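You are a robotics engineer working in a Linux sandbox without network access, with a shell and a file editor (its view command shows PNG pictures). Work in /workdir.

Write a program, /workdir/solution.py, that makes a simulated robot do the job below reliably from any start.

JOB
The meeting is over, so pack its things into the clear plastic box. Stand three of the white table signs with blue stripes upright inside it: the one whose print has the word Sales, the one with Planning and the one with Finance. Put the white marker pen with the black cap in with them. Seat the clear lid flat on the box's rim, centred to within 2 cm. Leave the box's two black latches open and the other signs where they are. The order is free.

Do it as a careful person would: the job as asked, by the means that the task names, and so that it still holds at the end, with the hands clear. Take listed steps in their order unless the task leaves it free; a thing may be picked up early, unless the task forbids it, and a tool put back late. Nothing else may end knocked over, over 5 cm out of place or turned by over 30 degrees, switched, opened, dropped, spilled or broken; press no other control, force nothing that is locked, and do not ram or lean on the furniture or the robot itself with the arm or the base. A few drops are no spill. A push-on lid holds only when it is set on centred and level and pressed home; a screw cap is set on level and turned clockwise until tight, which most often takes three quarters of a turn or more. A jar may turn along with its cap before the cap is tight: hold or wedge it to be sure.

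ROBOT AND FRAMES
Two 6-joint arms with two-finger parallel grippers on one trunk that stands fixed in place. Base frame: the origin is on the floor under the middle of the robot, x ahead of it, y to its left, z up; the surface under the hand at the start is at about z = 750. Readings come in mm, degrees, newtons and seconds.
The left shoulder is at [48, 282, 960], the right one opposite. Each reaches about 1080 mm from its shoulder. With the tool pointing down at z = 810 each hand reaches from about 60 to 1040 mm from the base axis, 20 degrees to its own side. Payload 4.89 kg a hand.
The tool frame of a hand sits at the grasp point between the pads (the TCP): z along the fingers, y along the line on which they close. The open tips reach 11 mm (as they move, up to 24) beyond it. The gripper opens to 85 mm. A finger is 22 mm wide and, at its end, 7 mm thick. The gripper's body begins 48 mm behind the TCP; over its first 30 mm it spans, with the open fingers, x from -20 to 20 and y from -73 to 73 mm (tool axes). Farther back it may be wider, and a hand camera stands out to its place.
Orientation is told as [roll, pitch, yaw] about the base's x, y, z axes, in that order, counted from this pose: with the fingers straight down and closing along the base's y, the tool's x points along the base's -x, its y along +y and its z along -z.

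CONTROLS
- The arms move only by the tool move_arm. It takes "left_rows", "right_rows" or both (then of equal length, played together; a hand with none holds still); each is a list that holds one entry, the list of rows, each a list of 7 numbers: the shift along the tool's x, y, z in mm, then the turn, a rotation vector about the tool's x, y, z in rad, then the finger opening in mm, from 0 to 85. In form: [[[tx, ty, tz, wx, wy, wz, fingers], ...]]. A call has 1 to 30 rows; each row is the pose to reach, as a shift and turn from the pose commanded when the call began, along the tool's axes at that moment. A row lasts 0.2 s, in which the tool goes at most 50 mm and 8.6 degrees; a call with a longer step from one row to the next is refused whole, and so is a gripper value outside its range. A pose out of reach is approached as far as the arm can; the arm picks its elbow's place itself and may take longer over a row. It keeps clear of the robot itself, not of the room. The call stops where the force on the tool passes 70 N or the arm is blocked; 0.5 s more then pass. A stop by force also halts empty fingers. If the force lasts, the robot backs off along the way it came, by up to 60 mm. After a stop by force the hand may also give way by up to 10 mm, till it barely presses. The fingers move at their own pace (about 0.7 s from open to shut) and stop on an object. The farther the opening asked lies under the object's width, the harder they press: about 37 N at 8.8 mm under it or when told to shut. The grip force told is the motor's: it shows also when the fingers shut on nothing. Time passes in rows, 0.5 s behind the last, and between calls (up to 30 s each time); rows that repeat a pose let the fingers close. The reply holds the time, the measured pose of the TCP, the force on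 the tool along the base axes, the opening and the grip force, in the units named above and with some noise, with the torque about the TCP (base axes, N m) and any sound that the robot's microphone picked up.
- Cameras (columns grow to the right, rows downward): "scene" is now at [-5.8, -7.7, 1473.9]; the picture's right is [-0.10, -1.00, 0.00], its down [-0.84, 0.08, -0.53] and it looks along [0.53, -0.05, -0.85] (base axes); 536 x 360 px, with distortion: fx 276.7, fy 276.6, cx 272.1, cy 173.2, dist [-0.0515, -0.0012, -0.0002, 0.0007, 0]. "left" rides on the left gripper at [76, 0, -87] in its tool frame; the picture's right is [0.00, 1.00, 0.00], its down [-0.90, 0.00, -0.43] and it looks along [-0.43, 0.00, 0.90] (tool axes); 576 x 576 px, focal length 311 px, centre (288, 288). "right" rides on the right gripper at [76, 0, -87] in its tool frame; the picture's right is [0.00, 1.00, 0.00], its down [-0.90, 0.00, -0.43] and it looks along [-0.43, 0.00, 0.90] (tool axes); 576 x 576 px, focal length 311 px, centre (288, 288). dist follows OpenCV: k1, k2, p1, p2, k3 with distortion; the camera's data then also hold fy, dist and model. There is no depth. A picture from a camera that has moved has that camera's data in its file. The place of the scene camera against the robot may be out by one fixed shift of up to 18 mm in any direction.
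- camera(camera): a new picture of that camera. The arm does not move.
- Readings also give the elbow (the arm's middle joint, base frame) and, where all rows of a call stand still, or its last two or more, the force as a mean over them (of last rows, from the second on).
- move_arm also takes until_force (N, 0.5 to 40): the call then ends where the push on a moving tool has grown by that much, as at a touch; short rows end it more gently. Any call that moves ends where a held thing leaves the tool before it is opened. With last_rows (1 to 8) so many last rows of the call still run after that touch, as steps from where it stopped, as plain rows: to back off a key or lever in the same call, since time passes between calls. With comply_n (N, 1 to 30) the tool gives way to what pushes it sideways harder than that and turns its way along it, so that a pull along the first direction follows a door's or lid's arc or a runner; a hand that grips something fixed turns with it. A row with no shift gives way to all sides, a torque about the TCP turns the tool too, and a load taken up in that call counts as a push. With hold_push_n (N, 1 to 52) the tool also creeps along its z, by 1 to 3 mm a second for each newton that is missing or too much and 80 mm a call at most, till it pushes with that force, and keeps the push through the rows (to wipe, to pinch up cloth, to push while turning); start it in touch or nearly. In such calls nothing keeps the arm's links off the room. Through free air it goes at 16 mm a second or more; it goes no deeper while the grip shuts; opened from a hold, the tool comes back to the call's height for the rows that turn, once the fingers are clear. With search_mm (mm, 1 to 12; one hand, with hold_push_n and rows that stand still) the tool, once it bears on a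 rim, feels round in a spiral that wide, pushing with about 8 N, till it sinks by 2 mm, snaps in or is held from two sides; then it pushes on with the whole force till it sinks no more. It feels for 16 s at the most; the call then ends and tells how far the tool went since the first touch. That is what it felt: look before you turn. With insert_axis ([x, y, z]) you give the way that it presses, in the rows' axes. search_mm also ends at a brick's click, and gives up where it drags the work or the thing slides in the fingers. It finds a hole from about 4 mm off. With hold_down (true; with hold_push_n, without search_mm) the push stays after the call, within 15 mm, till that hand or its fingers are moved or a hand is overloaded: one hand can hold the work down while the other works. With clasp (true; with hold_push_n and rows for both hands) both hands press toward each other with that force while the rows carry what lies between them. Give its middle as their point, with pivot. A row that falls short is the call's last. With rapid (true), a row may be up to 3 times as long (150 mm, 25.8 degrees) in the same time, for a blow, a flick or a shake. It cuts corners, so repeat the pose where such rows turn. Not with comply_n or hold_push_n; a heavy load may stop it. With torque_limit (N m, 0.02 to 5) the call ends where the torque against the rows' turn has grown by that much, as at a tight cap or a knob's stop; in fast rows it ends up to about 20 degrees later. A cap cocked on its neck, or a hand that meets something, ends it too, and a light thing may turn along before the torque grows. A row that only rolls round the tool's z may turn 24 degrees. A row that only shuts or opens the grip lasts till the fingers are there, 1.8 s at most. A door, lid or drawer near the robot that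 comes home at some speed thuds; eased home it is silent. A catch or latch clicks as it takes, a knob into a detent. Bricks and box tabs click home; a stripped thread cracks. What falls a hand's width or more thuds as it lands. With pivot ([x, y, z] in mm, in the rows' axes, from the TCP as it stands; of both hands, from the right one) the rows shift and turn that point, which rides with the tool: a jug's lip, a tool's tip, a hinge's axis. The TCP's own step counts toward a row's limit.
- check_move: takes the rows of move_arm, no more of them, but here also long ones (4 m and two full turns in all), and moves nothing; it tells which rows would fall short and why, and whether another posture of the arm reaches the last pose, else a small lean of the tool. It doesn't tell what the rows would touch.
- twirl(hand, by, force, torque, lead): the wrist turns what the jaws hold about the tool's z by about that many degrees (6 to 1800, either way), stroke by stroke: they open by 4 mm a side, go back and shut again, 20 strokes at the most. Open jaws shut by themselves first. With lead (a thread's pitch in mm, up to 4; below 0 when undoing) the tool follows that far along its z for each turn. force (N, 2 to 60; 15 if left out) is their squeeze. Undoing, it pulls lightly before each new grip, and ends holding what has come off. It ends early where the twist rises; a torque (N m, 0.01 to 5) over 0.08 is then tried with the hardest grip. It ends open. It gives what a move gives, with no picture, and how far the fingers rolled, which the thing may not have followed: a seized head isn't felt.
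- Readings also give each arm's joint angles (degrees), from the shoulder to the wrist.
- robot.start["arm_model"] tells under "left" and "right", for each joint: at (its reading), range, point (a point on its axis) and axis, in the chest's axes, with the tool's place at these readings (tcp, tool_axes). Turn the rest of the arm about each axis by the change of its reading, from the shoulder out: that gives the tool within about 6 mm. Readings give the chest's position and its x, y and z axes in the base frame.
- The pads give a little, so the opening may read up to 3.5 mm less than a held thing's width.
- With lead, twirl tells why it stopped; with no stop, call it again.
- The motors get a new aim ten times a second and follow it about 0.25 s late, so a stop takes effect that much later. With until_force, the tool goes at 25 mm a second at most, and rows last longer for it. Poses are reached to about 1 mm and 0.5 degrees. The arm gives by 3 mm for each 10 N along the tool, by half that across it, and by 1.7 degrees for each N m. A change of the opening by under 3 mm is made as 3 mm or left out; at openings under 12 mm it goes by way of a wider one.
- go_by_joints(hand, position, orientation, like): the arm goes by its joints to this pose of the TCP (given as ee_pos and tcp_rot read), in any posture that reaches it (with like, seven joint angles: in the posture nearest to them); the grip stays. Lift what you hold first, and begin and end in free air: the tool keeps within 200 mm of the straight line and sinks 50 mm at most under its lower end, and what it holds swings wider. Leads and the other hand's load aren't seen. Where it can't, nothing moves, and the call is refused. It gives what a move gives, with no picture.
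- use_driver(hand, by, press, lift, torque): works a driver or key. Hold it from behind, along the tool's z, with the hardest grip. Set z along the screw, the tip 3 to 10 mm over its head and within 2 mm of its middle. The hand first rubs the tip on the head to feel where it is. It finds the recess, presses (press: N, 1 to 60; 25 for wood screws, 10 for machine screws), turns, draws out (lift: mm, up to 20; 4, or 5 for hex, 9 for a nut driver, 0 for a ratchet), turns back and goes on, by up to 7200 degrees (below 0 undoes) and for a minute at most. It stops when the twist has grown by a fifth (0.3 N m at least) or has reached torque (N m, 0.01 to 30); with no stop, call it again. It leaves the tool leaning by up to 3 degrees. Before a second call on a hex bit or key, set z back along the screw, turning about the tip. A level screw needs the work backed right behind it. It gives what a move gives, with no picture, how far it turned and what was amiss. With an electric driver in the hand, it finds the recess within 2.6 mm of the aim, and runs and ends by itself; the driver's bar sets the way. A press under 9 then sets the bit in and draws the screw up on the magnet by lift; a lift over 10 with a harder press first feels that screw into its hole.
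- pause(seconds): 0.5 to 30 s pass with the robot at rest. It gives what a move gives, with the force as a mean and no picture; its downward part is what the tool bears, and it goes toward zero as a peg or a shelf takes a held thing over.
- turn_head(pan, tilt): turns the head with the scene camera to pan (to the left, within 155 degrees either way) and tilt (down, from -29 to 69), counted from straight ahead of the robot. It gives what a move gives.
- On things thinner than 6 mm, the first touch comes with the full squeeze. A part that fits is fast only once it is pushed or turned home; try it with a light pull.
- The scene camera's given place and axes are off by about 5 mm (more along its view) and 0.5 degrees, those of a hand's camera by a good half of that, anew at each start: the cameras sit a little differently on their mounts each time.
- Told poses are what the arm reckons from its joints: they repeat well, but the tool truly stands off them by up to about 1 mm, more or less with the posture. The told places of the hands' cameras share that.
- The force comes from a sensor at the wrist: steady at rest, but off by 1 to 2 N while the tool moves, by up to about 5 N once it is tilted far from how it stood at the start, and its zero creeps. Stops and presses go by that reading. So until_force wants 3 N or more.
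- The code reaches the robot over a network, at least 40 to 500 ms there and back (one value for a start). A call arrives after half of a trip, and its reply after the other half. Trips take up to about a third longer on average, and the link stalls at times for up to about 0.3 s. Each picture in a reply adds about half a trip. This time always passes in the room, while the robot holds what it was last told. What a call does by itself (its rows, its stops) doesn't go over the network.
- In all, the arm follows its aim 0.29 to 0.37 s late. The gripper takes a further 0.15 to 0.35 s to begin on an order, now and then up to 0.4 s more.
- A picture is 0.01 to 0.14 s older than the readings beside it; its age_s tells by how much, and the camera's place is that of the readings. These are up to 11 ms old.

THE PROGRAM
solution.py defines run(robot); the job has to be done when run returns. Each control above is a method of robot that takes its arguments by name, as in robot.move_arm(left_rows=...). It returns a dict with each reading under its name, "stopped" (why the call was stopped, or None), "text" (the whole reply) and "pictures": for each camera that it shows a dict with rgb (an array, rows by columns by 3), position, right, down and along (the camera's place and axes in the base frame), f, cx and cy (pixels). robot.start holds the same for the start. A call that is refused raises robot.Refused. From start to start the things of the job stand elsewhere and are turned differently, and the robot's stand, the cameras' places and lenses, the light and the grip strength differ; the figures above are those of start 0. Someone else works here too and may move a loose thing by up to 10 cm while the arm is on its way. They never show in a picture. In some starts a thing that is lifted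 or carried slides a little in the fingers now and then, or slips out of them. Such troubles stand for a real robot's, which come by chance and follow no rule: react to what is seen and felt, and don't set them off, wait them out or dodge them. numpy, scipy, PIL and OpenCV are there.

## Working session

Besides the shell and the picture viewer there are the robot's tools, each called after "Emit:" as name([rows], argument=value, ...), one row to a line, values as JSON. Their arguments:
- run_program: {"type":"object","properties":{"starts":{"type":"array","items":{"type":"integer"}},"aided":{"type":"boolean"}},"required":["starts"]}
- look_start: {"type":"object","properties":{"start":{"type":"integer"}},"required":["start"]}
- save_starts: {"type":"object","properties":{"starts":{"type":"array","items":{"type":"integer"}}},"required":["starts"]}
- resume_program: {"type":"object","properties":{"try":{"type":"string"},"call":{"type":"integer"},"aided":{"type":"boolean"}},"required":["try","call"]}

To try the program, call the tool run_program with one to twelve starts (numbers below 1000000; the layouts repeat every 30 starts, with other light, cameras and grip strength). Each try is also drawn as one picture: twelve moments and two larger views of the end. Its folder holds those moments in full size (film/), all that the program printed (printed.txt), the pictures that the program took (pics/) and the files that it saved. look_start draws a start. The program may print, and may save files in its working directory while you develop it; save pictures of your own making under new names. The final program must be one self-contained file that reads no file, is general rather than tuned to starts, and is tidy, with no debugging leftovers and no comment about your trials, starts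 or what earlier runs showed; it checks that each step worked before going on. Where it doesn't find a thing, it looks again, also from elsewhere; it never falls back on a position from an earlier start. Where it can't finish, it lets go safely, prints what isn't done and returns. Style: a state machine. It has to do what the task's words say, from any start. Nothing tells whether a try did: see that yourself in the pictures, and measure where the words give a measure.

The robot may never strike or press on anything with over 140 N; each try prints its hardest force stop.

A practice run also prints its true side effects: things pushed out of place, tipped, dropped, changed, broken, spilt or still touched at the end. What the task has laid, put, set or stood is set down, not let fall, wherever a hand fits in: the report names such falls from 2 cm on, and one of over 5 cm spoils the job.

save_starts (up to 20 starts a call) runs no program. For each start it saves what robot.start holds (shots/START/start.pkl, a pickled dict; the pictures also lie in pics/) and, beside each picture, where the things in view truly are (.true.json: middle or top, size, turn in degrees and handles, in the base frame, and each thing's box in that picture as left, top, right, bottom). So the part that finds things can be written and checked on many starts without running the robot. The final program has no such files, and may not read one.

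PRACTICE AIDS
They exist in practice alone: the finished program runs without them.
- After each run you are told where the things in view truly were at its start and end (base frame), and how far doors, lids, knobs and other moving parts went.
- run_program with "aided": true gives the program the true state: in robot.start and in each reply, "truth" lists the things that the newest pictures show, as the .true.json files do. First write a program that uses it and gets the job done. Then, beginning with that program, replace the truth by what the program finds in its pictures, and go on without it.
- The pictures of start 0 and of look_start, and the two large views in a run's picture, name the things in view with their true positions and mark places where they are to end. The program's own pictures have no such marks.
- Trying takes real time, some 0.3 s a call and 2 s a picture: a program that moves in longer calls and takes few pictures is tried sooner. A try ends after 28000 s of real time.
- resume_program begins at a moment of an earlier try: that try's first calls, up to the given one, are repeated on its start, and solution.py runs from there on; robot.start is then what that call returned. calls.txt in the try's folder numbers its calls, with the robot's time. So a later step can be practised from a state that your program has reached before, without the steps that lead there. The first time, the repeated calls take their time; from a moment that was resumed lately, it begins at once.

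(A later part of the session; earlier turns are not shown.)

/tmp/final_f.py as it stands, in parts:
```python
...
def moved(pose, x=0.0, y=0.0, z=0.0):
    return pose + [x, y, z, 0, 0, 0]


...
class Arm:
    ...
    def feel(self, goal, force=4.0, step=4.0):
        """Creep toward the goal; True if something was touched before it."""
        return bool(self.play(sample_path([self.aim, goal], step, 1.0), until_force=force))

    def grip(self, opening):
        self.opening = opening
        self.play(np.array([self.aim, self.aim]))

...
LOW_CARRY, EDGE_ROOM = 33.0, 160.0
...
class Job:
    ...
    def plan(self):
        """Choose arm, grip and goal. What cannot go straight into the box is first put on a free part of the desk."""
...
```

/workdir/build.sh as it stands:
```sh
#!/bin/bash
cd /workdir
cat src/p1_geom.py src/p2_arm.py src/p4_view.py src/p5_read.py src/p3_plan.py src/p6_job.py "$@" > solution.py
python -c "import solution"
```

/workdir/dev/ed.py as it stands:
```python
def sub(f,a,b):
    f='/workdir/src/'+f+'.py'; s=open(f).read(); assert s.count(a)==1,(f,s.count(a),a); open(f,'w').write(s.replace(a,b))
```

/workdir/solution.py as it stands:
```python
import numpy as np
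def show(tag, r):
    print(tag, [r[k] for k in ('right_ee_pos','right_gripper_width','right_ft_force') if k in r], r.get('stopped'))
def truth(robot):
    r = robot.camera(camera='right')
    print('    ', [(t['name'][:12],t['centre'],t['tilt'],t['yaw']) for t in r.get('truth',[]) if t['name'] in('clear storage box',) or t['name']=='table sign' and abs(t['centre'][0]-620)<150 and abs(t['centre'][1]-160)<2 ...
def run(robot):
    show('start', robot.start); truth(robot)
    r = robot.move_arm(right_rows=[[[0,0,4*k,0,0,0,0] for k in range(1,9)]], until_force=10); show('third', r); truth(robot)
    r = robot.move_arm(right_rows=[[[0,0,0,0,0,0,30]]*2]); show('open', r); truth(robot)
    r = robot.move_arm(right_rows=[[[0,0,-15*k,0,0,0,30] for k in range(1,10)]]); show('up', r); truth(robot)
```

Emit:
resume_program(try="076_start209", call=267, aided=true)

```text
start 209: the program ran to its end; ended at 540 s after 7 calls; force stops 0; side effects: none; picture: runs/083_start209/film.png
truly, at the start (base frame, mm): table sign middle [811.0, -280.0, 804.0], turned -67.0 degrees; storage box top [619.0, 171.0, 754.0], turned -89.0 degrees; table sign middle [507.0, -608.0, 804.0], turned -54.0 degrees; table sign middle [359.0, 183.0, 804.0], turned 60.0 degrees; marker pen middle [558.0, 480.0, 759.0], turned -90.0 degrees; clear box lid middle [498.0, -316.0, 758.0], turned 8.0 degrees; rim of the clear storage box top [619.0, 171.0, 881.0], turned -89.0 degrees; left latch of the clear box middle [617.0, 379.0, 860.0], turned to 158.0 degrees (shut 0.0, open 158.0); clear storage box middle [619.0, 171.0, 822.0], turned -89.0 degrees; right latch of the clear box middle [621.0, -37.0, 860.0], turned to 158.0 degrees (shut 0.0, open 158.0)
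truly, at the end (base frame, mm): table sign middle [621.0, 127.0, 808.0], turned -89.0 degrees; storage box top [619.0, 171.0, 754.0], turned -89.0 degrees; table sign middle [507.0, -608.0, 804.0], turned -54.0 degrees; table sign middle [359.0, 183.0, 804.0], turned 60.0 degrees; marker pen middle [550.0, 1030.0, 760.0], turned -110.0 degrees; clear box lid middle [481.0, -322.0, 758.0], turned 10.0 degrees; rim of the clear storage box top [619.0, 171.0, 881.0], turned -89.0 degrees; clear storage box middle [619.0, 171.0, 822.0], turned -89.0 degrees; right latch of the clear box middle [621.0, -37.0, 860.0], turned to 158.0 degrees (shut 0.0, open 158.0); left latch of the clear box middle [617.0, 379.0, 860.0], turned to 158.0 degrees (shut 0.0, open 158.0); right cable flap middle [908.0, -52.0, 752.0], turned to -0.0 degrees (shut 0.0, open 100.0)
truly, parts that move: left latch of the clear box turns from 0 (shut) to 158 (open) degrees: 158 at the start, 158 to 158 on the way, 158 at the end; right latch of the clear box turns from 0 (shut) to 158 (open) degrees: 158 at the start, 158 to 158 on the way, 158 at the end; right cable flap turns from 0 (shut) to 100 (open) degrees: -0 at the start, -0 to -0 on the way, -0 at the end
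start [[621.3, 168.4, 890.5], 4.0, [0.5, 0.4, -1.3]] stopped in row 9 (right hand): the force on the tool changed by as much as was asked; the commanded pose now lies on the row's line, as far along as the tool got
     [('table sign', [621.0, 132.0, 817.0], 5, -89.0), ('clear storag', [619.0, 171.0, 822.0], 0, -89.0)]
third [[620.1, 168.5, 877.0], 4.0, [0.4, 0.0, 1.2]] stopped in row 6 (right hand): the force on the tool changed by as much as was asked; the commanded pose now lies on the row's line, as far along as the tool got
     [('table sign', [620.0, 127.0, 808.0], 0, -89.0), ('clear storag', [619.0, 171.0, 822.0], 0, -89.0)]
open [[620.1, 168.3, 877.0], 30.1, [0.2, 0.1, 0.7]] None
     [('table sign', [621.0, 127.0, 808.0], 0, -89.0), ('clear storag', [619.0, 171.0, 822.0], 0, -89.0)]
up [[619.9, 167.8, 1012.0], 30.1, [0.2, 0.3, -0.1]] None
     [('table sign', [621.0, 127.0, 808.0], 0, -89.0), ('clear storag', [619.0, 171.0, 822.0], 0, -89.0)]
```

```bash
cd /workdir && cat > /tmp/edit_g.py <<'EOF'
from ed import sub
sub('p6_job', '''SIGN_SPACING = 64.0
''', '''SIGN_SPACING = 64.0
# how much too early a lowered thing may come to rest, having slid or swung in the fingers
EARLY_REST = {"sign": 70.0, "pen": 35.0, "lid": 35.0}
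''')
sub('p6_job', '''        """Lower the thing until it rests, let go and draw back. A pen that has swung down is pressed level."""''',
 '''        """Lower the thing until it rests, let go and draw back. What has swung down in the pads is pressed level."""''')
sub('p6_job', '''            arm.feel(moved(plan.setting, z=9), 10 if thing is self.pen else 4)
''', '''            arm.feel(moved(plan.setting, z=9), 4 if thing is self.lid or plan.grip.by_foot else 10)
''')
sub('p6_job', '''        if arm.aim[2] - plan.setting[2] > 35:
            raise Setback''', '''        if arm.aim[2] - plan.setting[2] > EARLY_REST[thing.kind]:
            self.way_out.append(moved(self.way_out[0], z=SLIDE_ROOM))
            plan.grip = replace(plan.grip, sag=plan.grip.sag + SLIDE_ROOM)
            raise Setback''')
sub('p1_geom', 'from dataclasses import dataclass, field', 'from dataclasses import dataclass, field, replace')
sub('p3_plan', '''LOW_CARRY, EDGE_ROOM = 33.0, 160.0
''', '''LOW_CARRY, EDGE_ROOM, SLIDE_ROOM = 33.0, 160.0, 20.0
''')
sub('p3_plan', '''                       sag=abs(along) / 3, cocked=0.4 * abs(roll))''', '''                       sag=abs(along) / 3 + SLIDE_ROOM, cocked=0.4 * abs(roll))''')
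sub('p3_plan', '''sag=abs(along) + 20)''', '''sag=abs(along) + SLIDE_ROOM)''')
sub('p3_plan', '''    sag: float = 0.0     # extra carrying height, since a thing held off its middle may swing down in the pads''',
 '''    sag: float = 0.0     # extra carrying height, since a thing may slide or swing down in the pads''')
EOF
./py /tmp/edit_g.py && ./build.sh && diff /tmp/final_f.py solution.py; awk 'length>120' solution.py; cat /tmp/h2.py
```

```text
16c16
< from dataclasses import dataclass, field
---
> from dataclasses import dataclass, field, replace
1044c1044
< LOW_CARRY, EDGE_ROOM = 33.0, 160.0
---
> LOW_CARRY, EDGE_ROOM, SLIDE_ROOM = 33.0, 160.0, 20.0
1064c1064
<     sag: float = 0.0     # extra carrying height, since a thing held off its middle may swing down in the pads
---
>     sag: float = 0.0     # extra carrying height, since a thing may slide or swing down in the pads
1076c1076
<                        sag=abs(along) / 3, cocked=0.4 * abs(roll))
---
>                        sag=abs(along) / 3 + SLIDE_ROOM, cocked=0.4 * abs(roll))
1094c1094
<         yield Grip(abs(along) / 9 + abs(pitch) / 7 + abs(roll) / 2.5, 34.0, tool, tool, sag=abs(along) + 20)
---
>         yield Grip(abs(along) / 9 + abs(pitch) / 7 + abs(roll) / 2.5, 34.0, tool, tool, sag=abs(along) + SLIDE_ROOM)
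1426a1427,1428
> # how much too early a lowered thing may come to rest, having slid or swung in the fingers
> EARLY_REST = {"sign": 70.0, "pen": 35.0, "lid": 35.0}
1894c1896
<         """Lower the thing until it rests, let go and draw back. A pen that has swung down is pressed level."""
---
>         """Lower the thing until it rests, let go and draw back. What has swung down in the pads is pressed level."""
1900c1902
<             arm.feel(moved(plan.setting, z=9), 10 if thing is self.pen else 4)
---
>             arm.feel(moved(plan.setting, z=9), 4 if thing is self.lid or plan.grip.by_foot else 10)
1902c1904,1906
<         if arm.aim[2] - plan.setting[2] > 35:
---
>         if arm.aim[2] - plan.setting[2] > EARLY_REST[thing.kind]:
>             self.way_out.append(moved(self.way_out[0], z=SLIDE_ROOM))
>             plan.grip = replace(plan.grip, sag=plan.grip.sag + SLIDE_ROOM)
from fake import *
import multiprocessing as mp, sys
def outline(t):
    if t.kind=='box':
        e=round_rectangle(194,149,35,15)[0]
        return apply(t.frame,np.r_[np.c_[e,np.full(len(e),133.)],np.c_[e*[.82,.76],np.full(len(e),5.)],np.c_[e*[.9,.88],np.full(len(e),100.)],[(s*222,y,108) for s in(-1,1) for y in(-62,0,62)]])
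    return t.points()
def free(j,t,gap):
    P=outline(t)
    for o in j.things:
        if o is t or o.kind=='stand': continue
        rad=0 if t.kind=='box' else BALLS[t.kind][:,3]
        if (o.distance(P)-rad).min()<(gap if o.kind!='screen' else -1): return False
        if t.kind=='box' and o.kind in('sign','pen','lid'):
            l=apply(inverse(t.frame),o.points())
            if (np.abs(l[:,:2])<FLOOR_HALF).all(1).any(): return False
    return j.planner.inside_desk(P).min()>-5
def trial(a):
    n,seed,mode=a
    rng=np.random.default_rng(seed*100+n); j=world(n); note=''
    if mode!='none':
        c={'box':[j.box],'lid':[j.lid],'sign':j.wanted_signs,'pen':[j.pen]}[mode]; t=c[rng.integers(len(c))]; F=t.frame.copy()
        for k in range(60):
            d=rng.uniform(30,100); b=rng.uniform(0,2*np.pi)
            t.frame=shift(d*np.cos(b),d*np.sin(b))@F@turn('z',rng.uniform(-20,20))
            if free(j,t,6): break
        else: t.frame=F
        note='%s %s'%(t.name,fr(t.frame))
    for t in j.things:
        if t.kind in('box','lid','sign','pen','screen'):
            t.frame=shift(*rng.normal(0,1.5,2))@t.frame@turn('z',rng.normal(0,.3))
    j.things[5].frame=j.screen.frame@shift(*SHELF_PLACE)
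    seq=[]
    import itertools as it
    for t,k in zip(j.wanted_signs,list(it.permutations(range(3)))[(seed+(n if mode!='none' else 0))%6]): t.tries=k
    for step in range(40):
        todo=[j.lid] if j.packed() else [t for t in j.contents if not j.done(t)]
        todo=[t for t in todo if t.tries<MAX_TRIES]
        if not j.undone() or not todo: break
        j.subject=t=min(todo,key=j.rank)
        if j.plan() is State.APPROACH:
            p=j.transfer; t.frame=p.goal; t.placed=True
            seq.append(t.name[:3]+p.arm.name[0].upper()+('' if j.into_box else '>desk')+('(snug)' if p.opening<p.grip.opening else ''))
        else: seq.append(t.name[:3]+'-none')
    return n,seed,mode,note,seq,j.undone()
if __name__=='__main__':
    seeds=range(int(sys.argv[2])); jobs=[(n,s,m) for m in sys.argv[1].split(',') for n in range(30) for s in seeds]
    bad=0
    with mp.Pool(os.cpu_count()) as pool:
        for r in pool.imap(trial,jobs):
            if len(r[4])!=5 or r[5]: print(r[:4],' '.join(r[4]),'FAIL' if r[5] else '',flush=True)
            bad+=bool(r[5])
    print('failed',bad,'of',len(jobs))
```

```bash
cd /workdir && time OMP_NUM_THREADS=1 timeout 560 ./py /tmp/h2.py none 6
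```

```text
(8, 1, 'none', '') penL SalR FinL PlaR>desk PlaL lidR 
(8, 3, 'none', '') penL FinL SalR PlaR>desk PlaL lidR 
failed 0 of 180
real	6m42.104s
user	13m0.021s
sys	0m14.420s
```

```bash
cd /workdir && cp solution.py /tmp/final_g.py && rm -rf /tmp/src_final_g && cp -r src /tmp/src_final_g && md5sum solution.py && grep -nE "open\(|pickle|truth|trace" solution.py
```

```text
d9c5c61940726829124bb1b69a273f81  solution.py
```

Emit:
run_program(starts=[210,211,213,214,215,216,217,219,220,221,222,223])

```text
start 210: the program ran to its end; ended at 524 s after 278 calls; force stops 0; side effects: none; picture: runs/084_start210/film.png
truly, at the start (base frame, mm): table sign middle [823.0, -175.0, 804.0], turned 85.0 degrees; storage box top [665.0, 264.0, 754.0], turned -93.0 degrees; table sign middle [562.0, -517.0, 804.0], turned 40.0 degrees; table sign middle [386.0, 32.0, 804.0], turned 167.0 degrees; marker pen middle [558.0, 530.0, 759.0], turned -90.0 degrees; clear box lid middle [530.0, -210.0, 758.0], turned 8.0 degrees; rim of the clear storage box top [665.0, 264.0, 881.0], turned -93.0 degrees; right latch of the clear box middle [653.0, 56.0, 860.0], turned to 158.0 degrees (shut 0.0, open 158.0); clear storage box middle [665.0, 264.0, 822.0], turned -93.0 degrees; left latch of the clear box middle [677.0, 472.0, 860.0], turned to 158.0 degrees (shut 0.0, open 158.0); earbud case lid middle [845.0, -462.0, 937.0], turned to -0.0 degrees (shut 0.0, open 100.0)
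truly, at the end (base frame, mm): table sign middle [658.0, 300.0, 808.0], turned 87.0 degrees; storage box top [656.0, 265.0, 754.0], turned -93.0 degrees; table sign middle [721.0, 282.0, 808.0], turned 86.0 degrees; table sign middle [594.0, 303.0, 808.0], turned -94.0 degrees; marker pen middle [642.0, 150.0, 764.0], turned -93.0 degrees; clear box lid middle [658.0, 266.0, 889.0], turned 86.0 degrees; rim of the clear storage box top [656.0, 265.0, 881.0], turned -93.0 degrees; left latch of the clear box middle [669.0, 473.0, 860.0], turned to 158.0 degrees (shut 0.0, open 158.0)
truly, parts that move: right latch of the clear box turns from 0 (shut) to 158 (open) degrees: 158 at the start, 158 to 158 on the way, 158 at the end; left latch of the clear box turns from 0 (shut) to 158 (open) degrees: 158 at the start, 158 to 158 on the way, 158 at the end; earbud case lid turns from 0 (shut) to 100 (open) degrees: -0 at the start, -0 to -0 on the way, -0 at the end; canister flap turns from 0 (shut) to 130 (open) degrees: -0 at the start, -0 to -0 on the way, -0 at the end; right cable flap turns from 0 (shut) to 100 (open) degrees: -0 at the start, -0 to -0 on the way, -0 at the end; drawer key turns from 0 (shut) to 90 (open) degrees: 90 at the start, 90 to 90 on the way, 90 at the end; right pedestal top drawer slides from 0 (shut) to 360 (open) mm: 0 at the start, 0 to 0 on the way, 0 at the end
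Setback in TAKE: the pen slipped out of the fingers
Setback in TAKE: the pen slipped out of the fingers
All is packed and the lid is seated.

start 211: the program ran to its end; ended at 538 s after 247 calls; force stops 0; side effects: none; picture: runs/084_start211/film.png
truly, at the start (base frame, mm): table sign middle [799.0, -302.0, 804.0], turned -78.0 degrees; storage box top [607.0, 217.0, 754.0], turned 78.0 degrees; table sign middle [446.0, -672.0, 804.0], turned 142.0 degrees; table sign middle [303.0, 143.0, 804.0], turned 118.0 degrees; marker pen middle [508.0, 480.0, 759.0], turned -90.0 degrees; clear box lid middle [522.0, -382.0, 758.0], turned 8.0 degrees; rim of the clear storage box top [607.0, 217.0, 881.0], turned 78.0 degrees; left latch of the clear box middle [565.0, 13.0, 860.0], turned to 158.0 degrees (shut 0.0, open 158.0); clear storage box middle [607.0, 217.0, 822.0], turned 78.0 degrees; earbud case lid middle [796.0, -511.0, 937.0], turned to -0.0 degrees (shut 0.0, open 100.0)
truly, at the end (base frame, mm): table sign middle [590.0, 184.0, 808.0], turned 78.0 degrees; storage box top [598.0, 220.0, 754.0], turned 78.0 degrees; table sign middle [528.0, 198.0, 808.0], turned 78.0 degrees; table sign middle [657.0, 187.0, 808.0], turned 78.0 degrees; marker pen middle [613.0, 332.0, 764.0], turned 77.0 degrees; clear box lid middle [599.0, 219.0, 889.0], turned 78.0 degrees; rim of the clear storage box top [598.0, 220.0, 881.0], turned 78.0 degrees; right latch of the clear box middle [640.0, 423.0, 860.0], turned to 158.0 degrees (shut 0.0, open 158.0); table sign middle [650.0, 650.0, 804.0], turned -76.0 degrees
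truly, parts that move: left latch of the clear box turns from 0 (shut) to 158 (open) degrees: 158 at the start, 158 to 158 on the way, 158 at the end; earbud case lid turns from 0 (shut) to 100 (open) degrees: -0 at the start, -0 to -0 on the way, -0 at the end; right latch of the clear box turns from 0 (shut) to 158 (open) degrees: 158 at the start, 158 to 158 on the way, 158 at the end; canister flap turns from 0 (shut) to 130 (open) degrees: -0 at the start, -0 to -0 on the way, -0 at the end; right cable flap turns from 0 (shut) to 100 (open) degrees: -0 at the start, -0 to -0 on the way, -0 at the end; drawer key turns from 0 (shut) to 90 (open) degrees: 90 at the start, 90 to 90 on the way, 90 at the end; right pedestal top drawer slides from 0 (shut) to 360 (open) mm: 0 at the start, 0 to 0 on the way, 0 at the end
Setback in TAKE: the pen slipped out of the fingers
All is packed and the lid is seated.

start 213: the program ran to its end; ended at 991 s after 472 calls; force stops 2, the hardest at 70 N; side effects: none; picture: runs/084_start213/film.png
truly, at the start (base frame, mm): table sign middle [734.0, -251.0, 804.0], turned -78.0 degrees; storage box top [594.0, 249.0, 754.0], turned -87.0 degrees; table sign middle [441.0, -571.0, 804.0], turned -26.0 degrees; table sign middle [307.0, 420.0, 804.0], turned -94.0 degrees; marker pen middle [458.0, 530.0, 759.0], turned -90.0 degrees; clear box lid middle [413.0, -182.0, 758.0], turned 8.0 degrees; rim of the clear storage box top [594.0, 249.0, 881.0], turned -87.0 degrees; clear storage box middle [594.0, 249.0, 822.0], turned -87.0 degrees; right latch of the clear box middle [605.0, 41.0, 860.0], turned to 158.0 degrees (shut 0.0, open 158.0); left latch of the clear box middle [583.0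, 457.0, 860.0], turned to 158.0 degrees (shut 0.0, open 158.0)
truly, at the end (base frame, mm): table sign middle [594.0, 285.0, 808.0], turned 91.0 degrees; table sign middle [537.0, 267.0, 808.0], turned -91.0 degrees; table sign middle [665.0, 283.0, 808.0], turned -91.0 degrees; marker pen middle [587.0, 143.0, 764.0], turned -90.0 degrees; clear box lid middle [602.0, 248.0, 889.0], turned 89.0 degrees; rim of the clear storage box top [600.0, 248.0, 881.0], turned -91.0 degrees; left latch of the clear box middle [602.0, 456.0, 860.0], turned to 158.0 degrees (shut 0.0, open 158.0); earbud case lid middle [745.0, -462.0, 937.0], turned to -0.0 degrees (shut 0.0, open 100.0); earbud case middle [745.0, -462.0, 916.0], turned -70.0 degrees; table sign middle [600.0, 700.0, 804.0], turned -76.0 degrees
truly, parts that move: right latch of the clear box turns from 0 (shut) to 158 (open) degrees: 158 at the start, 158 to 158 on the way, 158 at the end; left latch of the clear box turns from 0 (shut) to 158 (open) degrees: 158 at the start, 158 to 158 on the way, 158 at the end; earbud case lid turns from 0 (shut) to 100 (open) degrees: -0 at the start, -0 to -0 on the way, -0 at the end; canister flap turns from 0 (shut) to 130 (open) degrees: -0 at the start, -0 to -0 on the way, -0 at the end; right cable flap turns from 0 (shut) to 100 (open) degrees: -0 at the start, -0 to -0 on the way, -0 at the end; right pedestal top drawer slides from 0 (shut) to 360 (open) mm: 0 at the start, 0 to 0 on the way, 0 at the end
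Setback in TAKE: the Finance slipped out of the fingers
Setback in TAKE: the Planning slipped out of the fingers
Setback in TAKE: the Finance slipped out of the fingers
Setback in TAKE: the Finance slipped out of the fingers
Setback in TAKE: the Planning slipped out of the fingers
All is packed and the lid is seated.

start 214: the program ran to its end; ended at 443 s after 213 calls; force stops 0; side effects: none; picture: runs/084_start214/film.png
truly, at the start (base frame, mm): table sign middle [689.0, -299.0, 804.0], turned -97.0 degrees; storage box top [537.0, 161.0, 754.0], turned 109.0 degrees; table sign middle [482.0, -612.0, 804.0], turned -136.0 degrees; table sign middle [261.0, 202.0, 804.0], turned 77.0 degrees; marker pen middle [458.0, 430.0, 759.0], turned -90.0 degrees; clear box lid middle [402.0, -275.0, 758.0], turned 8.0 degrees; rim of the clear storage box top [537.0, 161.0, 881.0], turned 109.0 degrees; right latch of the clear box middle [470.0, 358.0, 860.0], turned to 158.0 degrees (shut 0.0, open 158.0); clear storage box middle [537.0, 161.0, 822.0], turned 109.0 degrees; left latch of the clear box middle [604.0, -36.0, 860.0], turned to 158.0 degrees (shut 0.0, open 158.0); power bank middle [796.0, -491.0, 917.0], turned -133.0 degrees; black marker pen cap middle [511.0, 430.0, 760.0], turned -90.0 degrees; earbud case lid middle [745.0, -562.0, 937.0], turned to -0.0 degrees (shut 0.0, open 100.0); canister flap middle [856.0, -541.0, 1032.0], turned to -0.0 degrees (shut 0.0, open 130.0); yellow canister lid middle [855.0, -542.0, 1020.0], turned -123.0 degrees; earbud case middle [745.0, -562.0, 916.0], turned -70.0 degrees
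truly, at the end (base frame, mm): table sign middle [519.0, 195.0, 808.0], turned -72.0 degrees; storage box top [530.0, 160.0, 754.0], turned 108.0 degrees; table sign middle [457.0, 173.0, 808.0], turned -72.0 degrees; table sign middle [578.0, 214.0, 808.0], turned 108.0 degrees; marker pen middle [555.0, 53.0, 764.0], turned 109.0 degrees; clear box lid middle [531.0, 163.0, 889.0], turned 108.0 degrees; rim of the clear storage box top [530.0, 160.0, 881.0], turned 108.0 degrees; right latch of the clear box middle [464.0, 358.0, 860.0], turned to 158.0 degrees (shut 0.0, open 158.0); earbud case lid middle [745.0, -562.0, 937.0], turned to -0.0 degrees (shut 0.0, open 100.0); table sign middle [600.0, 600.0, 804.0], turned -76.0 degrees; earbud case middle [745.0, -562.0, 916.0], turned -70.0 degrees
truly, parts that move: right latch of the clear box turns from 0 (shut) to 158 (open) degrees: 158 at the start, 158 to 158 on the way, 158 at the end; left latch of the clear box turns from 0 (shut) to 158 (open) degrees: 158 at the start, 158 to 158 on the way, 158 at the end; earbud case lid turns from 0 (shut) to 100 (open) degrees: -0 at the start, -0 to -0 on the way, -0 at the end; canister flap turns from 0 (shut) to 130 (open) degrees: -0 at the start, -0 to -0 on the way, -0 at the end; right cable flap turns from 0 (shut) to 100 (open) degrees: -0 at the start, -0 to -0 on the way, -0 at the end
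All is packed and the lid is seated.

start 215: the program ran to its end; ended at 493 s after 251 calls; force stops 0; side effects: none; picture: runs/084_start215/film.png
truly, at the start (base frame, mm): table sign middle [689.0, -400.0, 804.0], turned -88.0 degrees; storage box top [519.0, 171.0, 754.0], turned -89.0 degrees; table sign middle [522.0, -560.0, 804.0], turned 161.0 degrees; table sign middle [260.0, 169.0, 804.0], turned -71.0 degrees; marker pen middle [458.0, 480.0, 759.0], turned -90.0 degrees; clear box lid middle [415.0, -245.0, 758.0], turned 8.0 degrees; rim of the clear storage box top [519.0, 171.0, 881.0], turned -89.0 degrees; clear storage box middle [519.0, 171.0, 822.0], turned -89.0 degrees; left latch of the clear box middle [517.0, 379.0, 860.0], turned to 158.0 degrees (shut 0.0, open 158.0); right latch of the clear box middle [521.0, -37.0, 860.0], turned to 158.0 degrees (shut 0.0, open 158.0); power bank middle [796.0, -441.0, 917.0], turned -133.0 degrees; earbud case lid middle [745.0, -512.0, 937.0], turned to -0.0 degrees (shut 0.0, open 100.0); canister flap middle [856.0, -491.0, 1032.0], turned to -0.0 degrees (shut 0.0, open 130.0); earbud case middle [745.0, -512.0, 916.0], turned -70.0 degrees; yellow canister lid middle [855.0, -492.0, 1020.0], turned -123.0 degrees; bead charm middle [793.0, -509.0, 913.0], turned -98.0 degrees
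truly, at the end (base frame, mm): table sign middle [529.0, 206.0, 808.0], turned -90.0 degrees; table sign middle [465.0, 204.0, 808.0], turned -90.0 degrees; table sign middle [593.0, 207.0, 808.0], turned -90.0 degrees; marker pen middle [519.0, 61.0, 764.0], turned -90.0 degrees; clear box lid middle [527.0, 172.0, 889.0], turned -90.0 degrees; rim of the clear storage box top [529.0, 172.0, 881.0], turned -90.0 degrees; left latch of the clear box middle [527.0, 380.0, 860.0], turned to 158.0 degrees (shut 0.0, open 158.0); earbud case lid middle [745.0, -512.0, 937.0], turned to -0.0 degrees (shut 0.0, open 100.0); earbud case middle [745.0, -512.0, 916.0], turned -70.0 degrees; table sign middle [600.0, 650.0, 804.0], turned -76.0 degrees
truly, parts that move: left latch of the clear box turns from 0 (shut) to 158 (open) degrees: 158 at the start, 158 to 158 on the way, 158 at the end; right latch of the clear box turns from 0 (shut) to 158 (open) degrees: 158 at the start, 158 to 158 on the way, 158 at the end; earbud case lid turns from 0 (shut) to 100 (open) degrees: -0 at the start, -0 to -0 on the way, -0 at the end; canister flap turns from 0 (shut) to 130 (open) degrees: -0 at the start, -0 to -0 on the way, -0 at the end; right cable flap turns from 0 (shut) to 100 (open) degrees: -0 at the start, -0 to -0 on the way, -0 at the end; right pedestal top drawer slides from 0 (shut) to 360 (open) mm: 0 at the start, 0 to 0 on the way, 0 at the end
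Setback in CARRY: the lid slipped out of the fingers
All is packed and the lid is seated.

start 216: the program ran to its end; ended at 878 s after 448 calls; force stops 0; side effects: none; picture: runs/084_start216/film.png
truly, at the start (base frame, mm): table sign middle [776.0, -338.0, 804.0], turned -108.0 degrees; storage box top [628.0, 130.0, 754.0], turned -96.0 degrees; table sign middle [330.0, -632.0, 804.0], turned 142.0 degrees; table sign middle [335.0, 204.0, 804.0], turned 170.0 degrees; marker pen middle [508.0, 430.0, 759.0], turned -90.0 degrees; clear box lid middle [480.0, -310.0, 758.0], turned 8.0 degrees; rim of the clear storage box top [628.0, 130.0, 881.0], turned -96.0 degrees; left latch of the clear box middle [651.0, 337.0, 860.0], turned to 158.0 degrees (shut 0.0, open 158.0); clear storage box middle [628.0, 130.0, 822.0], turned -96.0 degrees; right latch of the clear box middle [606.0, -77.0, 860.0], turned to 158.0 degrees (shut 0.0, open 158.0); earbud case lid middle [795.0, -562.0, 937.0], turned to -0.0 degrees (shut 0.0, open 100.0); power bank middle [846.0, -491.0, 917.0], turned -133.0 degrees; earbud case middle [795.0, -562.0, 916.0], turned -70.0 degrees; yellow canister lid middle [905.0, -542.0, 1020.0], turned -123.0 degrees; black marker pen cap middle [561.0, 430.0, 760.0], turned -90.0 degrees; wipes canister middle [905.0, -542.0, 963.0], turned -123.0 degrees
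truly, at the end (base frame, mm): table sign middle [627.0, 149.0, 808.0], turned -97.0 degrees; table sign middle [565.0, 172.0, 808.0], turned 83.0 degrees; table sign middle [690.0, 158.0, 808.0], turned 83.0 degrees; marker pen middle [602.0, 15.0, 764.0], turned 83.0 degrees; clear box lid middle [623.0, 129.0, 889.0], turned 83.0 degrees; rim of the clear storage box top [622.0, 130.0, 881.0], turned -97.0 degrees; left latch of the clear box middle [646.0, 337.0, 860.0], turned to 158.0 degrees (shut 0.0, open 158.0); table sign middle [650.0, 600.0, 804.0], turned -76.0 degrees; earbud case lid middle [795.0, -562.0, 937.0], turned to -0.0 degrees (shut 0.0, open 100.0)
truly, parts that move: left latch of the clear box turns from 0 (shut) to 158 (open) degrees: 158 at the start, 158 to 158 on the way, 158 at the end; right latch of the clear box turns from 0 (shut) to 158 (open) degrees: 158 at the start, 158 to 158 on the way, 158 at the end; earbud case lid turns from 0 (shut) to 100 (open) degrees: -0 at the start, -0 to -0 on the way, -0 at the end; canister flap turns from 0 (shut) to 130 (open) degrees: -0 at the start, -0 to -0 on the way, -0 at the end; right cable flap turns from 0 (shut) to 100 (open) degrees: -0 at the start, -0 to -0 on the way, -0 at the end; right pedestal top drawer slides from 0 (shut) to 360 (open) mm: 0 at the start, 0 to 0 on the way, 0 at the end; power bank button slides from 0 (shut) to 1 (open) mm: -0 at the start, -0 to -0 on the way, -0 at the end; drawer key turns from 0 (shut) to 90 (open) degrees: 90 at the start, 90 to 90 on the way, 90 at the end
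Setback in TAKE: the pen slipped out of the fingers
Setback in TAKE: the Sales slipped out of the fingers
Setback in TAKE: the Finance slipped out of the fingers
Setback in TAKE: the Planning slipped out of the fingers
Setback in TAKE: the Planning slipped out of the fingers
Setback in TAKE: the Planning slipped out of the fingers
Setback in TAKE: the Planning slipped out of the fingers
All is packed and the lid is seated.

start 217: the program ran to its end; ended at 413 s after 213 calls; force stops 0; side effects: none; picture: runs/084_start217/film.png
truly, at the start (base frame, mm): table sign middle [818.0, -140.0, 804.0], turned 96.0 degrees; storage box top [619.0, 121.0, 754.0], turned -89.0 degrees; table sign middle [605.0, -711.0, 804.0], turned 67.0 degrees; table sign middle [401.0, 1.0, 804.0], turned -107.0 degrees; marker pen middle [558.0, 430.0, 759.0], turned -90.0 degrees; clear box lid middle [480.0, -295.0, 758.0], turned 8.0 degrees; rim of the clear storage box top [619.0, 121.0, 881.0], turned -89.0 degrees; left latch of the clear box middle [617.0, 329.0, 860.0], turned to 158.0 degrees (shut 0.0, open 158.0); right latch of the clear box middle [621.0, -87.0, 860.0], turned to 158.0 degrees (shut 0.0, open 158.0); clear storage box middle [619.0, 121.0, 822.0], turned -89.0 degrees; black marker pen cap middle [611.0, 430.0, 760.0], turned -90.0 degrees
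truly, at the end (base frame, mm): table sign middle [615.0, 157.0, 808.0], turned 90.0 degrees; storage box top [613.0, 121.0, 754.0], turned -90.0 degrees; table sign middle [549.0, 157.0, 808.0], turned 90.0 degrees; table sign middle [677.0, 157.0, 808.0], turned -90.0 degrees; marker pen middle [605.0, 14.0, 764.0], turned -90.0 degrees; clear box lid middle [614.0, 121.0, 889.0], turned 90.0 degrees; rim of the clear storage box top [613.0, 121.0, 881.0], turned -90.0 degrees; left latch of the clear box middle [612.0, 329.0, 860.0], turned to 158.0 degrees (shut 0.0, open 158.0)
truly, parts that move: left latch of the clear box turns from 0 (shut) to 158 (open) degrees: 158 at the start, 158 to 158 on the way, 158 at the end; right latch of the clear box turns from 0 (shut) to 158 (open) degrees: 158 at the start, 158 to 158 on the way, 158 at the end; earbud case lid turns from 0 (shut) to 100 (open) degrees: -0 at the start, -0 to -0 on the way, -0 at the end; canister flap turns from 0 (shut) to 130 (open) degrees: -0 at the start, -0 to -0 on the way, -0 at the end; right cable flap turns from 0 (shut) to 100 (open) degrees: -0 at the start, -0 to -0 on the way, -0 at the end; drawer key turns from 0 (shut) to 90 (open) degrees: 90 at the start, 90 to 90 on the way, 90 at the end; right pedestal top drawer slides from 0 (shut) to 360 (open) mm: 0 at the start, 0 to 0 on the way, 0 at the end
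All is packed and the lid is seated.

start 219: the program ran to its end; ended at 439 s after 210 calls; force stops 0; side effects: none; picture: runs/084_start219/film.png
truly, at the start (base frame, mm): table sign middle [761.0, -330.0, 804.0], turned -67.0 degrees; storage box top [608.0, 160.0, 754.0], turned 107.0 degrees; table sign middle [497.0, -627.0, 804.0], turned 130.0 degrees; table sign middle [279.0, -11.0, 804.0], turned -99.0 degrees; marker pen middle [508.0, 430.0, 759.0], turned -90.0 degrees; clear box lid middle [418.0, -314.0, 758.0], turned 8.0 degrees; rim of the clear storage box top [608.0, 160.0, 881.0], turned 107.0 degrees; right latch of the clear box middle [546.0, 359.0, 860.0], turned to 158.0 degrees (shut 0.0, open 158.0); clear storage box middle [608.0, 160.0, 822.0], turned 107.0 degrees; left latch of the clear box middle [670.0, -39.0, 860.0], turned to 158.0 degrees (shut 0.0, open 158.0)
truly, at the end (base frame, mm): table sign middle [611.0, 125.0, 808.0], turned -73.0 degrees; storage box top [599.0, 159.0, 754.0], turned 107.0 degrees; table sign middle [670.0, 145.0, 808.0], turned 107.0 degrees; table sign middle [548.0, 107.0, 808.0], turned -73.0 degrees; marker pen middle [558.0, 260.0, 764.0], turned 107.0 degrees; clear box lid middle [600.0, 160.0, 889.0], turned 107.0 degrees; rim of the clear storage box top [599.0, 159.0, 881.0], turned 107.0 degrees; right latch of the clear box middle [538.0, 358.0, 860.0], turned to 158.0 degrees (shut 0.0, open 158.0); table sign middle [650.0, 600.0, 804.0], turned -76.0 degrees; earbud case lid middle [796.0, -561.0, 937.0], turned to -0.0 degrees (shut 0.0, open 100.0)
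truly, parts that move: right latch of the clear box turns from 0 (shut) to 158 (open) degrees: 158 at the start, 158 to 158 on the way, 158 at the end; left latch of the clear box turns from 0 (shut) to 158 (open) degrees: 158 at the start, 158 to 158 on the way, 158 at the end; earbud case lid turns from 0 (shut) to 100 (open) degrees: -0 at the start, -0 to -0 on the way, -0 at the end; canister flap turns from 0 (shut) to 130 (open) degrees: -0 at the start, -0 to -0 on the way, -0 at the end; right cable flap turns from 0 (shut) to 100 (open) degrees: -0 at the start, -0 to -0 on the way, -0 at the end; drawer key turns from 0 (shut) to 90 (open) degrees: 90 at the start, 90 to 90 on the way, 90 at the end; right pedestal top drawer slides from 0 (shut) to 360 (open) mm: 0 at the start, 0 to 0 on the way, 0 at the end
All is packed and the lid is seated.

start 220: the program ran to its end; ended at 433 s after 215 calls; force stops 0; side effects: none; picture: runs/084_start220/film.png
truly, at the start (base frame, mm): table sign middle [784.0, 6.0, 804.0], turned 99.0 degrees; storage box top [569.0, 221.0, 754.0], turned -89.0 degrees; table sign middle [519.0, -482.0, 804.0], turned 66.0 degrees; table sign middle [289.0, 141.0, 804.0], turned -87.0 degrees; marker pen middle [508.0, 530.0, 759.0], turned -90.0 degrees; clear box lid middle [429.0, -179.0, 758.0], turned 8.0 degrees; rim of the clear storage box top [569.0, 221.0, 881.0], turned -89.0 degrees; left latch of the clear box middle [567.0, 430.0, 860.0], turned to 158.0 degrees (shut 0.0, open 158.0); right latch of the clear box middle [571.0, 13.0, 860.0], turned to 158.0 degrees (shut 0.0, open 158.0); clear storage box middle [569.0, 221.0, 822.0], turned -89.0 degrees; earbud case lid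 middle [796.0, -461.0, 937.0], turned to -0.0 degrees (shut 0.0, open 100.0); power bank middle [846.0, -391.0, 917.0], turned -133.0 degrees
truly, at the end (base frame, mm): table sign middle [562.0, 255.0, 808.0], turned 90.0 degrees; storage box top [562.0, 220.0, 754.0], turned -90.0 degrees; table sign middle [496.0, 256.0, 808.0], turned 90.0 degrees; table sign middle [624.0, 255.0, 808.0], turned -90.0 degrees; marker pen middle [552.0, 111.0, 764.0], turned -90.0 degrees; clear box lid middle [563.0, 222.0, 889.0], turned -90.0 degrees; rim of the clear storage box top [562.0, 220.0, 881.0], turned -90.0 degrees; left latch of the clear box middle [561.0, 428.0, 860.0], turned to 158.0 degrees (shut 0.0, open 158.0)
truly, parts that move: left latch of the clear box turns from 0 (shut) to 158 (open) degrees: 158 at the start, 158 to 158 on the way, 158 at the end; right latch of the clear box turns from 0 (shut) to 158 (open) degrees: 158 at the start, 158 to 158 on the way, 158 at the end; earbud case lid turns from 0 (shut) to 100 (open) degrees: -0 at the start, -0 to -0 on the way, -0 at the end; canister flap turns from 0 (shut) to 130 (open) degrees: -0 at the start, -0 to -0 on the way, -0 at the end; right cable flap turns from 0 (shut) to 100 (open) degrees: -0 at the start, -0 to -0 on the way, -0 at the end; right pedestal top drawer slides from 0 (shut) to 360 (open) mm: 0 at the start, 0 to 0 on the way, 0 at the end; drawer key turns from 0 (shut) to 90 (open) degrees: 90 at the start, 90 to 90 on the way, 90 at the end
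All is packed and the lid is seated.

start 221: the program ran to its end; ended at 431 s after 219 calls; force stops 0; side effects: none; picture: runs/084_start221/film.png
truly, at the start (base frame, mm): table sign middle [746.0, -240.0, 804.0], turned -72.0 degrees; storage box top [519.0, 221.0, 754.0], turned -89.0 degrees; table sign middle [355.0, -584.0, 804.0], turned -65.0 degrees; table sign middle [293.0, 280.0, 804.0], turned 80.0 degrees; marker pen middle [458.0, 530.0, 759.0], turned -90.0 degrees; clear box lid middle [430.0, -210.0, 758.0], turned 8.0 degrees; rim of the clear storage box top [519.0, 221.0, 881.0], turned -89.0 degrees; right latch of the clear box middle [521.0, 13.0, 860.0], turned to 158.0 degrees (shut 0.0, open 158.0); left latch of the clear box middle [517.0, 430.0, 860.0], turned to 158.0 degrees (shut 0.0, open 158.0); clear storage box middle [519.0, 221.0, 822.0], turned -89.0 degrees; power bank middle [796.0, -391.0, 917.0], turned -133.0 degrees; earbud case lid middle [746.0, -461.0, 937.0], turned to -0.0 degrees (shut 0.0, open 100.0); black marker pen cap middle [511.0, 530.0, 760.0], turned -90.0 degrees
truly, at the end (base frame, mm): table sign middle [511.0, 255.0, 808.0], turned 90.0 degrees; storage box top [511.0, 221.0, 754.0], turned -90.0 degrees; table sign middle [576.0, 240.0, 808.0], turned -90.0 degrees; table sign middle [447.0, 254.0, 808.0], turned 90.0 degrees; marker pen middle [502.0, 110.0, 764.0], turned -90.0 degrees; clear box lid middle [512.0, 221.0, 889.0], turned -90.0 degrees; rim of the clear storage box top [511.0, 221.0, 881.0], turned -90.0 degrees; left latch of the clear box middle [510.0, 429.0, 860.0], turned to 158.0 degrees (shut 0.0, open 158.0); earbud case lid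 middle [746.0, -461.0, 937.0], turned to -0.0 degrees (shut 0.0, open 100.0); earbud case middle [746.0, -461.0, 916.0], turned -70.0 degrees; table sign middle [600.0, 700.0, 804.0], turned -76.0 degrees
truly, parts that move: right latch of the clear box turns from 0 (shut) to 158 (open) degrees: 158 at the start, 158 to 158 on the way, 158 at the end; left latch of the clear box turns from 0 (shut) to 158 (open) degrees: 158 at the start, 158 to 158 on the way, 158 at the end; earbud case lid turns from 0 (shut) to 100 (open) degrees: -0 at the start, -0 to -0 on the way, -0 at the end; canister flap turns from 0 (shut) to 130 (open) degrees: -0 at the start, -0 to -0 on the way, -0 at the end; right cable flap turns from 0 (shut) to 100 (open) degrees: -0 at the start, -0 to -0 on the way, -0 at the end; right pedestal top drawer slides from 0 (shut) to 360 (open) mm: 0 at the start, 0 to 0 on the way, 0 at the end
All is packed and the lid is seated.

start 222: the program ran to its end; ended at 427 s after 217 calls; force stops 0; side effects: none; picture: runs/084_start222/film.png
truly, at the start (base frame, mm): table sign middle [837.0, -146.0, 804.0], turned 102.0 degrees; storage box top [619.0, 121.0, 754.0], turned -89.0 degrees; table sign middle [692.0, -636.0, 804.0], turned 60.0 degrees; table sign middle [375.0, 53.0, 804.0], turned -113.0 degrees; marker pen middle [558.0, 430.0, 759.0], turned -90.0 degrees; clear box lid middle [467.0, -337.0, 758.0], turned 8.0 degrees; rim of the clear storage box top [619.0, 121.0, 881.0], turned -89.0 degrees; left latch of the clear box middle [617.0, 329.0, 860.0], turned to 158.0 degrees (shut 0.0, open 158.0); clear storage box middle [619.0, 121.0, 822.0], turned -89.0 degrees; earbud case lid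 middle [845.0, -562.0, 937.0], turned to -0.0 degrees (shut 0.0, open 100.0); earbud case middle [845.0, -562.0, 916.0], turned -70.0 degrees; power bank middle [896.0, -491.0, 917.0], turned -133.0 degrees; canister flap middle [956.0, -541.0, 1032.0], turned to -0.0 degrees (shut 0.0, open 130.0); yellow canister lid middle [955.0, -542.0, 1020.0], turned -123.0 degrees; bead charm middle [893.0, -559.0, 913.0], turned -98.0 degrees; right latch of the clear box middle [621.0, -87.0, 860.0], turned to 158.0 degrees (shut 0.0, open 158.0)
truly, at the end (base frame, mm): table sign middle [613.0, 154.0, 808.0], turned 90.0 degrees; storage box top [611.0, 120.0, 754.0], turned -90.0 degrees; table sign middle [548.0, 154.0, 808.0], turned 90.0 degrees; table sign middle [677.0, 155.0, 808.0], turned -90.0 degrees; marker pen middle [603.0, 10.0, 764.0], turned -90.0 degrees; clear box lid middle [612.0, 121.0, 889.0], turned 90.0 degrees; rim of the clear storage box top [611.0, 120.0, 881.0], turned -90.0 degrees; left latch of the clear box middle [610.0, 328.0, 860.0], turned to 158.0 degrees (shut 0.0, open 158.0)
truly, parts that move: left latch of the clear box turns from 0 (shut) to 158 (open) degrees: 158 at the start, 158 to 158 on the way, 158 at the end; earbud case lid turns from 0 (shut) to 100 (open) degrees: -0 at the start, -0 to -0 on the way, -0 at the end; canister flap turns from 0 (shut) to 130 (open) degrees: -0 at the start, -0 to -0 on the way, -0 at the end; right latch of the clear box turns from 0 (shut) to 158 (open) degrees: 158 at the start, 158 to 158 on the way, 158 at the end; right cable flap turns from 0 (shut) to 100 (open) degrees: -0 at the start, -0 to -0 on the way, -0 at the end; right pedestal top drawer slides from 0 (shut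) to 360 (open) mm: 0 at the start, 0 to 0 on the way, 0 at the end
All is packed and the lid is seated.

start 223: the program ran to its end; ended at 444 s after 213 calls; force stops 0; side effects: none; picture: runs/084_start223/film.png
truly, at the start (base frame, mm): table sign middle [761.0, -330.0, 804.0], turned -67.0 degrees; storage box top [569.0, 121.0, 754.0], turned -89.0 degrees; table sign middle [464.0, -573.0, 804.0], turned -162.0 degrees; table sign middle [326.0, 187.0, 804.0], turned -107.0 degrees; marker pen middle [508.0, 430.0, 759.0], turned -90.0 degrees; clear box lid middle [429.0, -303.0, 758.0], turned 8.0 degrees; rim of the clear storage box top [569.0, 121.0, 881.0], turned -89.0 degrees; left latch of the clear box middle [567.0, 329.0, 860.0], turned to 158.0 degrees (shut 0.0, open 158.0); earbud case lid middle [795.0, -562.0, 937.0], turned to -0.0 degrees (shut 0.0, open 100.0); power bank middle [846.0, -491.0, 917.0], turned -133.0 degrees; canister flap middle [906.0, -541.0, 1032.0], turned to -0.0 degrees (shut 0.0, open 130.0); earbud case middle [795.0, -562.0, 916.0], turned -70.0 degrees; yellow canister lid middle [905.0, -542.0, 1020.0], turned -123.0 degrees; clear storage box middle [569.0, 121.0, 822.0], turned -89.0 degrees; wipes canister middle [905.0, -542.0, 963.0], turned -123.0 degrees; right latch of the clear box middle [571.0, -87.0, 860.0], turned to 158.0 degrees (shut 0.0, open 158.0)
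truly, at the end (base frame, mm): table sign middle [561.0, 157.0, 808.0], turned -90.0 degrees; storage box top [561.0, 122.0, 754.0], turned -90.0 degrees; table sign middle [496.0, 157.0, 808.0], turned -90.0 degrees; table sign middle [625.0, 157.0, 808.0], turned -90.0 degrees; marker pen middle [550.0, 9.0, 764.0], turned -90.0 degrees; clear box lid middle [562.0, 123.0, 889.0], turned 90.0 degrees; rim of the clear storage box top [561.0, 122.0, 881.0], turned -90.0 degrees; left latch of the clear box middle [560.0, 330.0, 860.0], turned to 158.0 degrees (shut 0.0, open 158.0); table sign middle [650.0, 600.0, 804.0], turned -76.0 degrees; earbud case lid middle [795.0, -562.0, 937.0], turned to -0.0 degrees (shut 0.0, open 100.0)
truly, parts that move: left latch of the clear box turns from 0 (shut) to 158 (open) degrees: 158 at the start, 158 to 158 on the way, 158 at the end; earbud case lid turns from 0 (shut) to 100 (open) degrees: -0 at the start, -0 to -0 on the way, -0 at the end; canister flap turns from 0 (shut) to 130 (open) degrees: -0 at the start, -0 to -0 on the way, -0 at the end; right latch of the clear box turns from 0 (shut) to 158 (open) degrees: 158 at the start, 158 to 158 on the way, 158 at the end; right cable flap turns from 0 (shut) to 100 (open) degrees: -0 at the start, -0 to -0 on the way, -0 at the end; right pedestal top drawer slides from 0 (shut) to 360 (open) mm: 0 at the start, 0 to 0 on the way, 0 at the end
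All is packed and the lid is seated.
```

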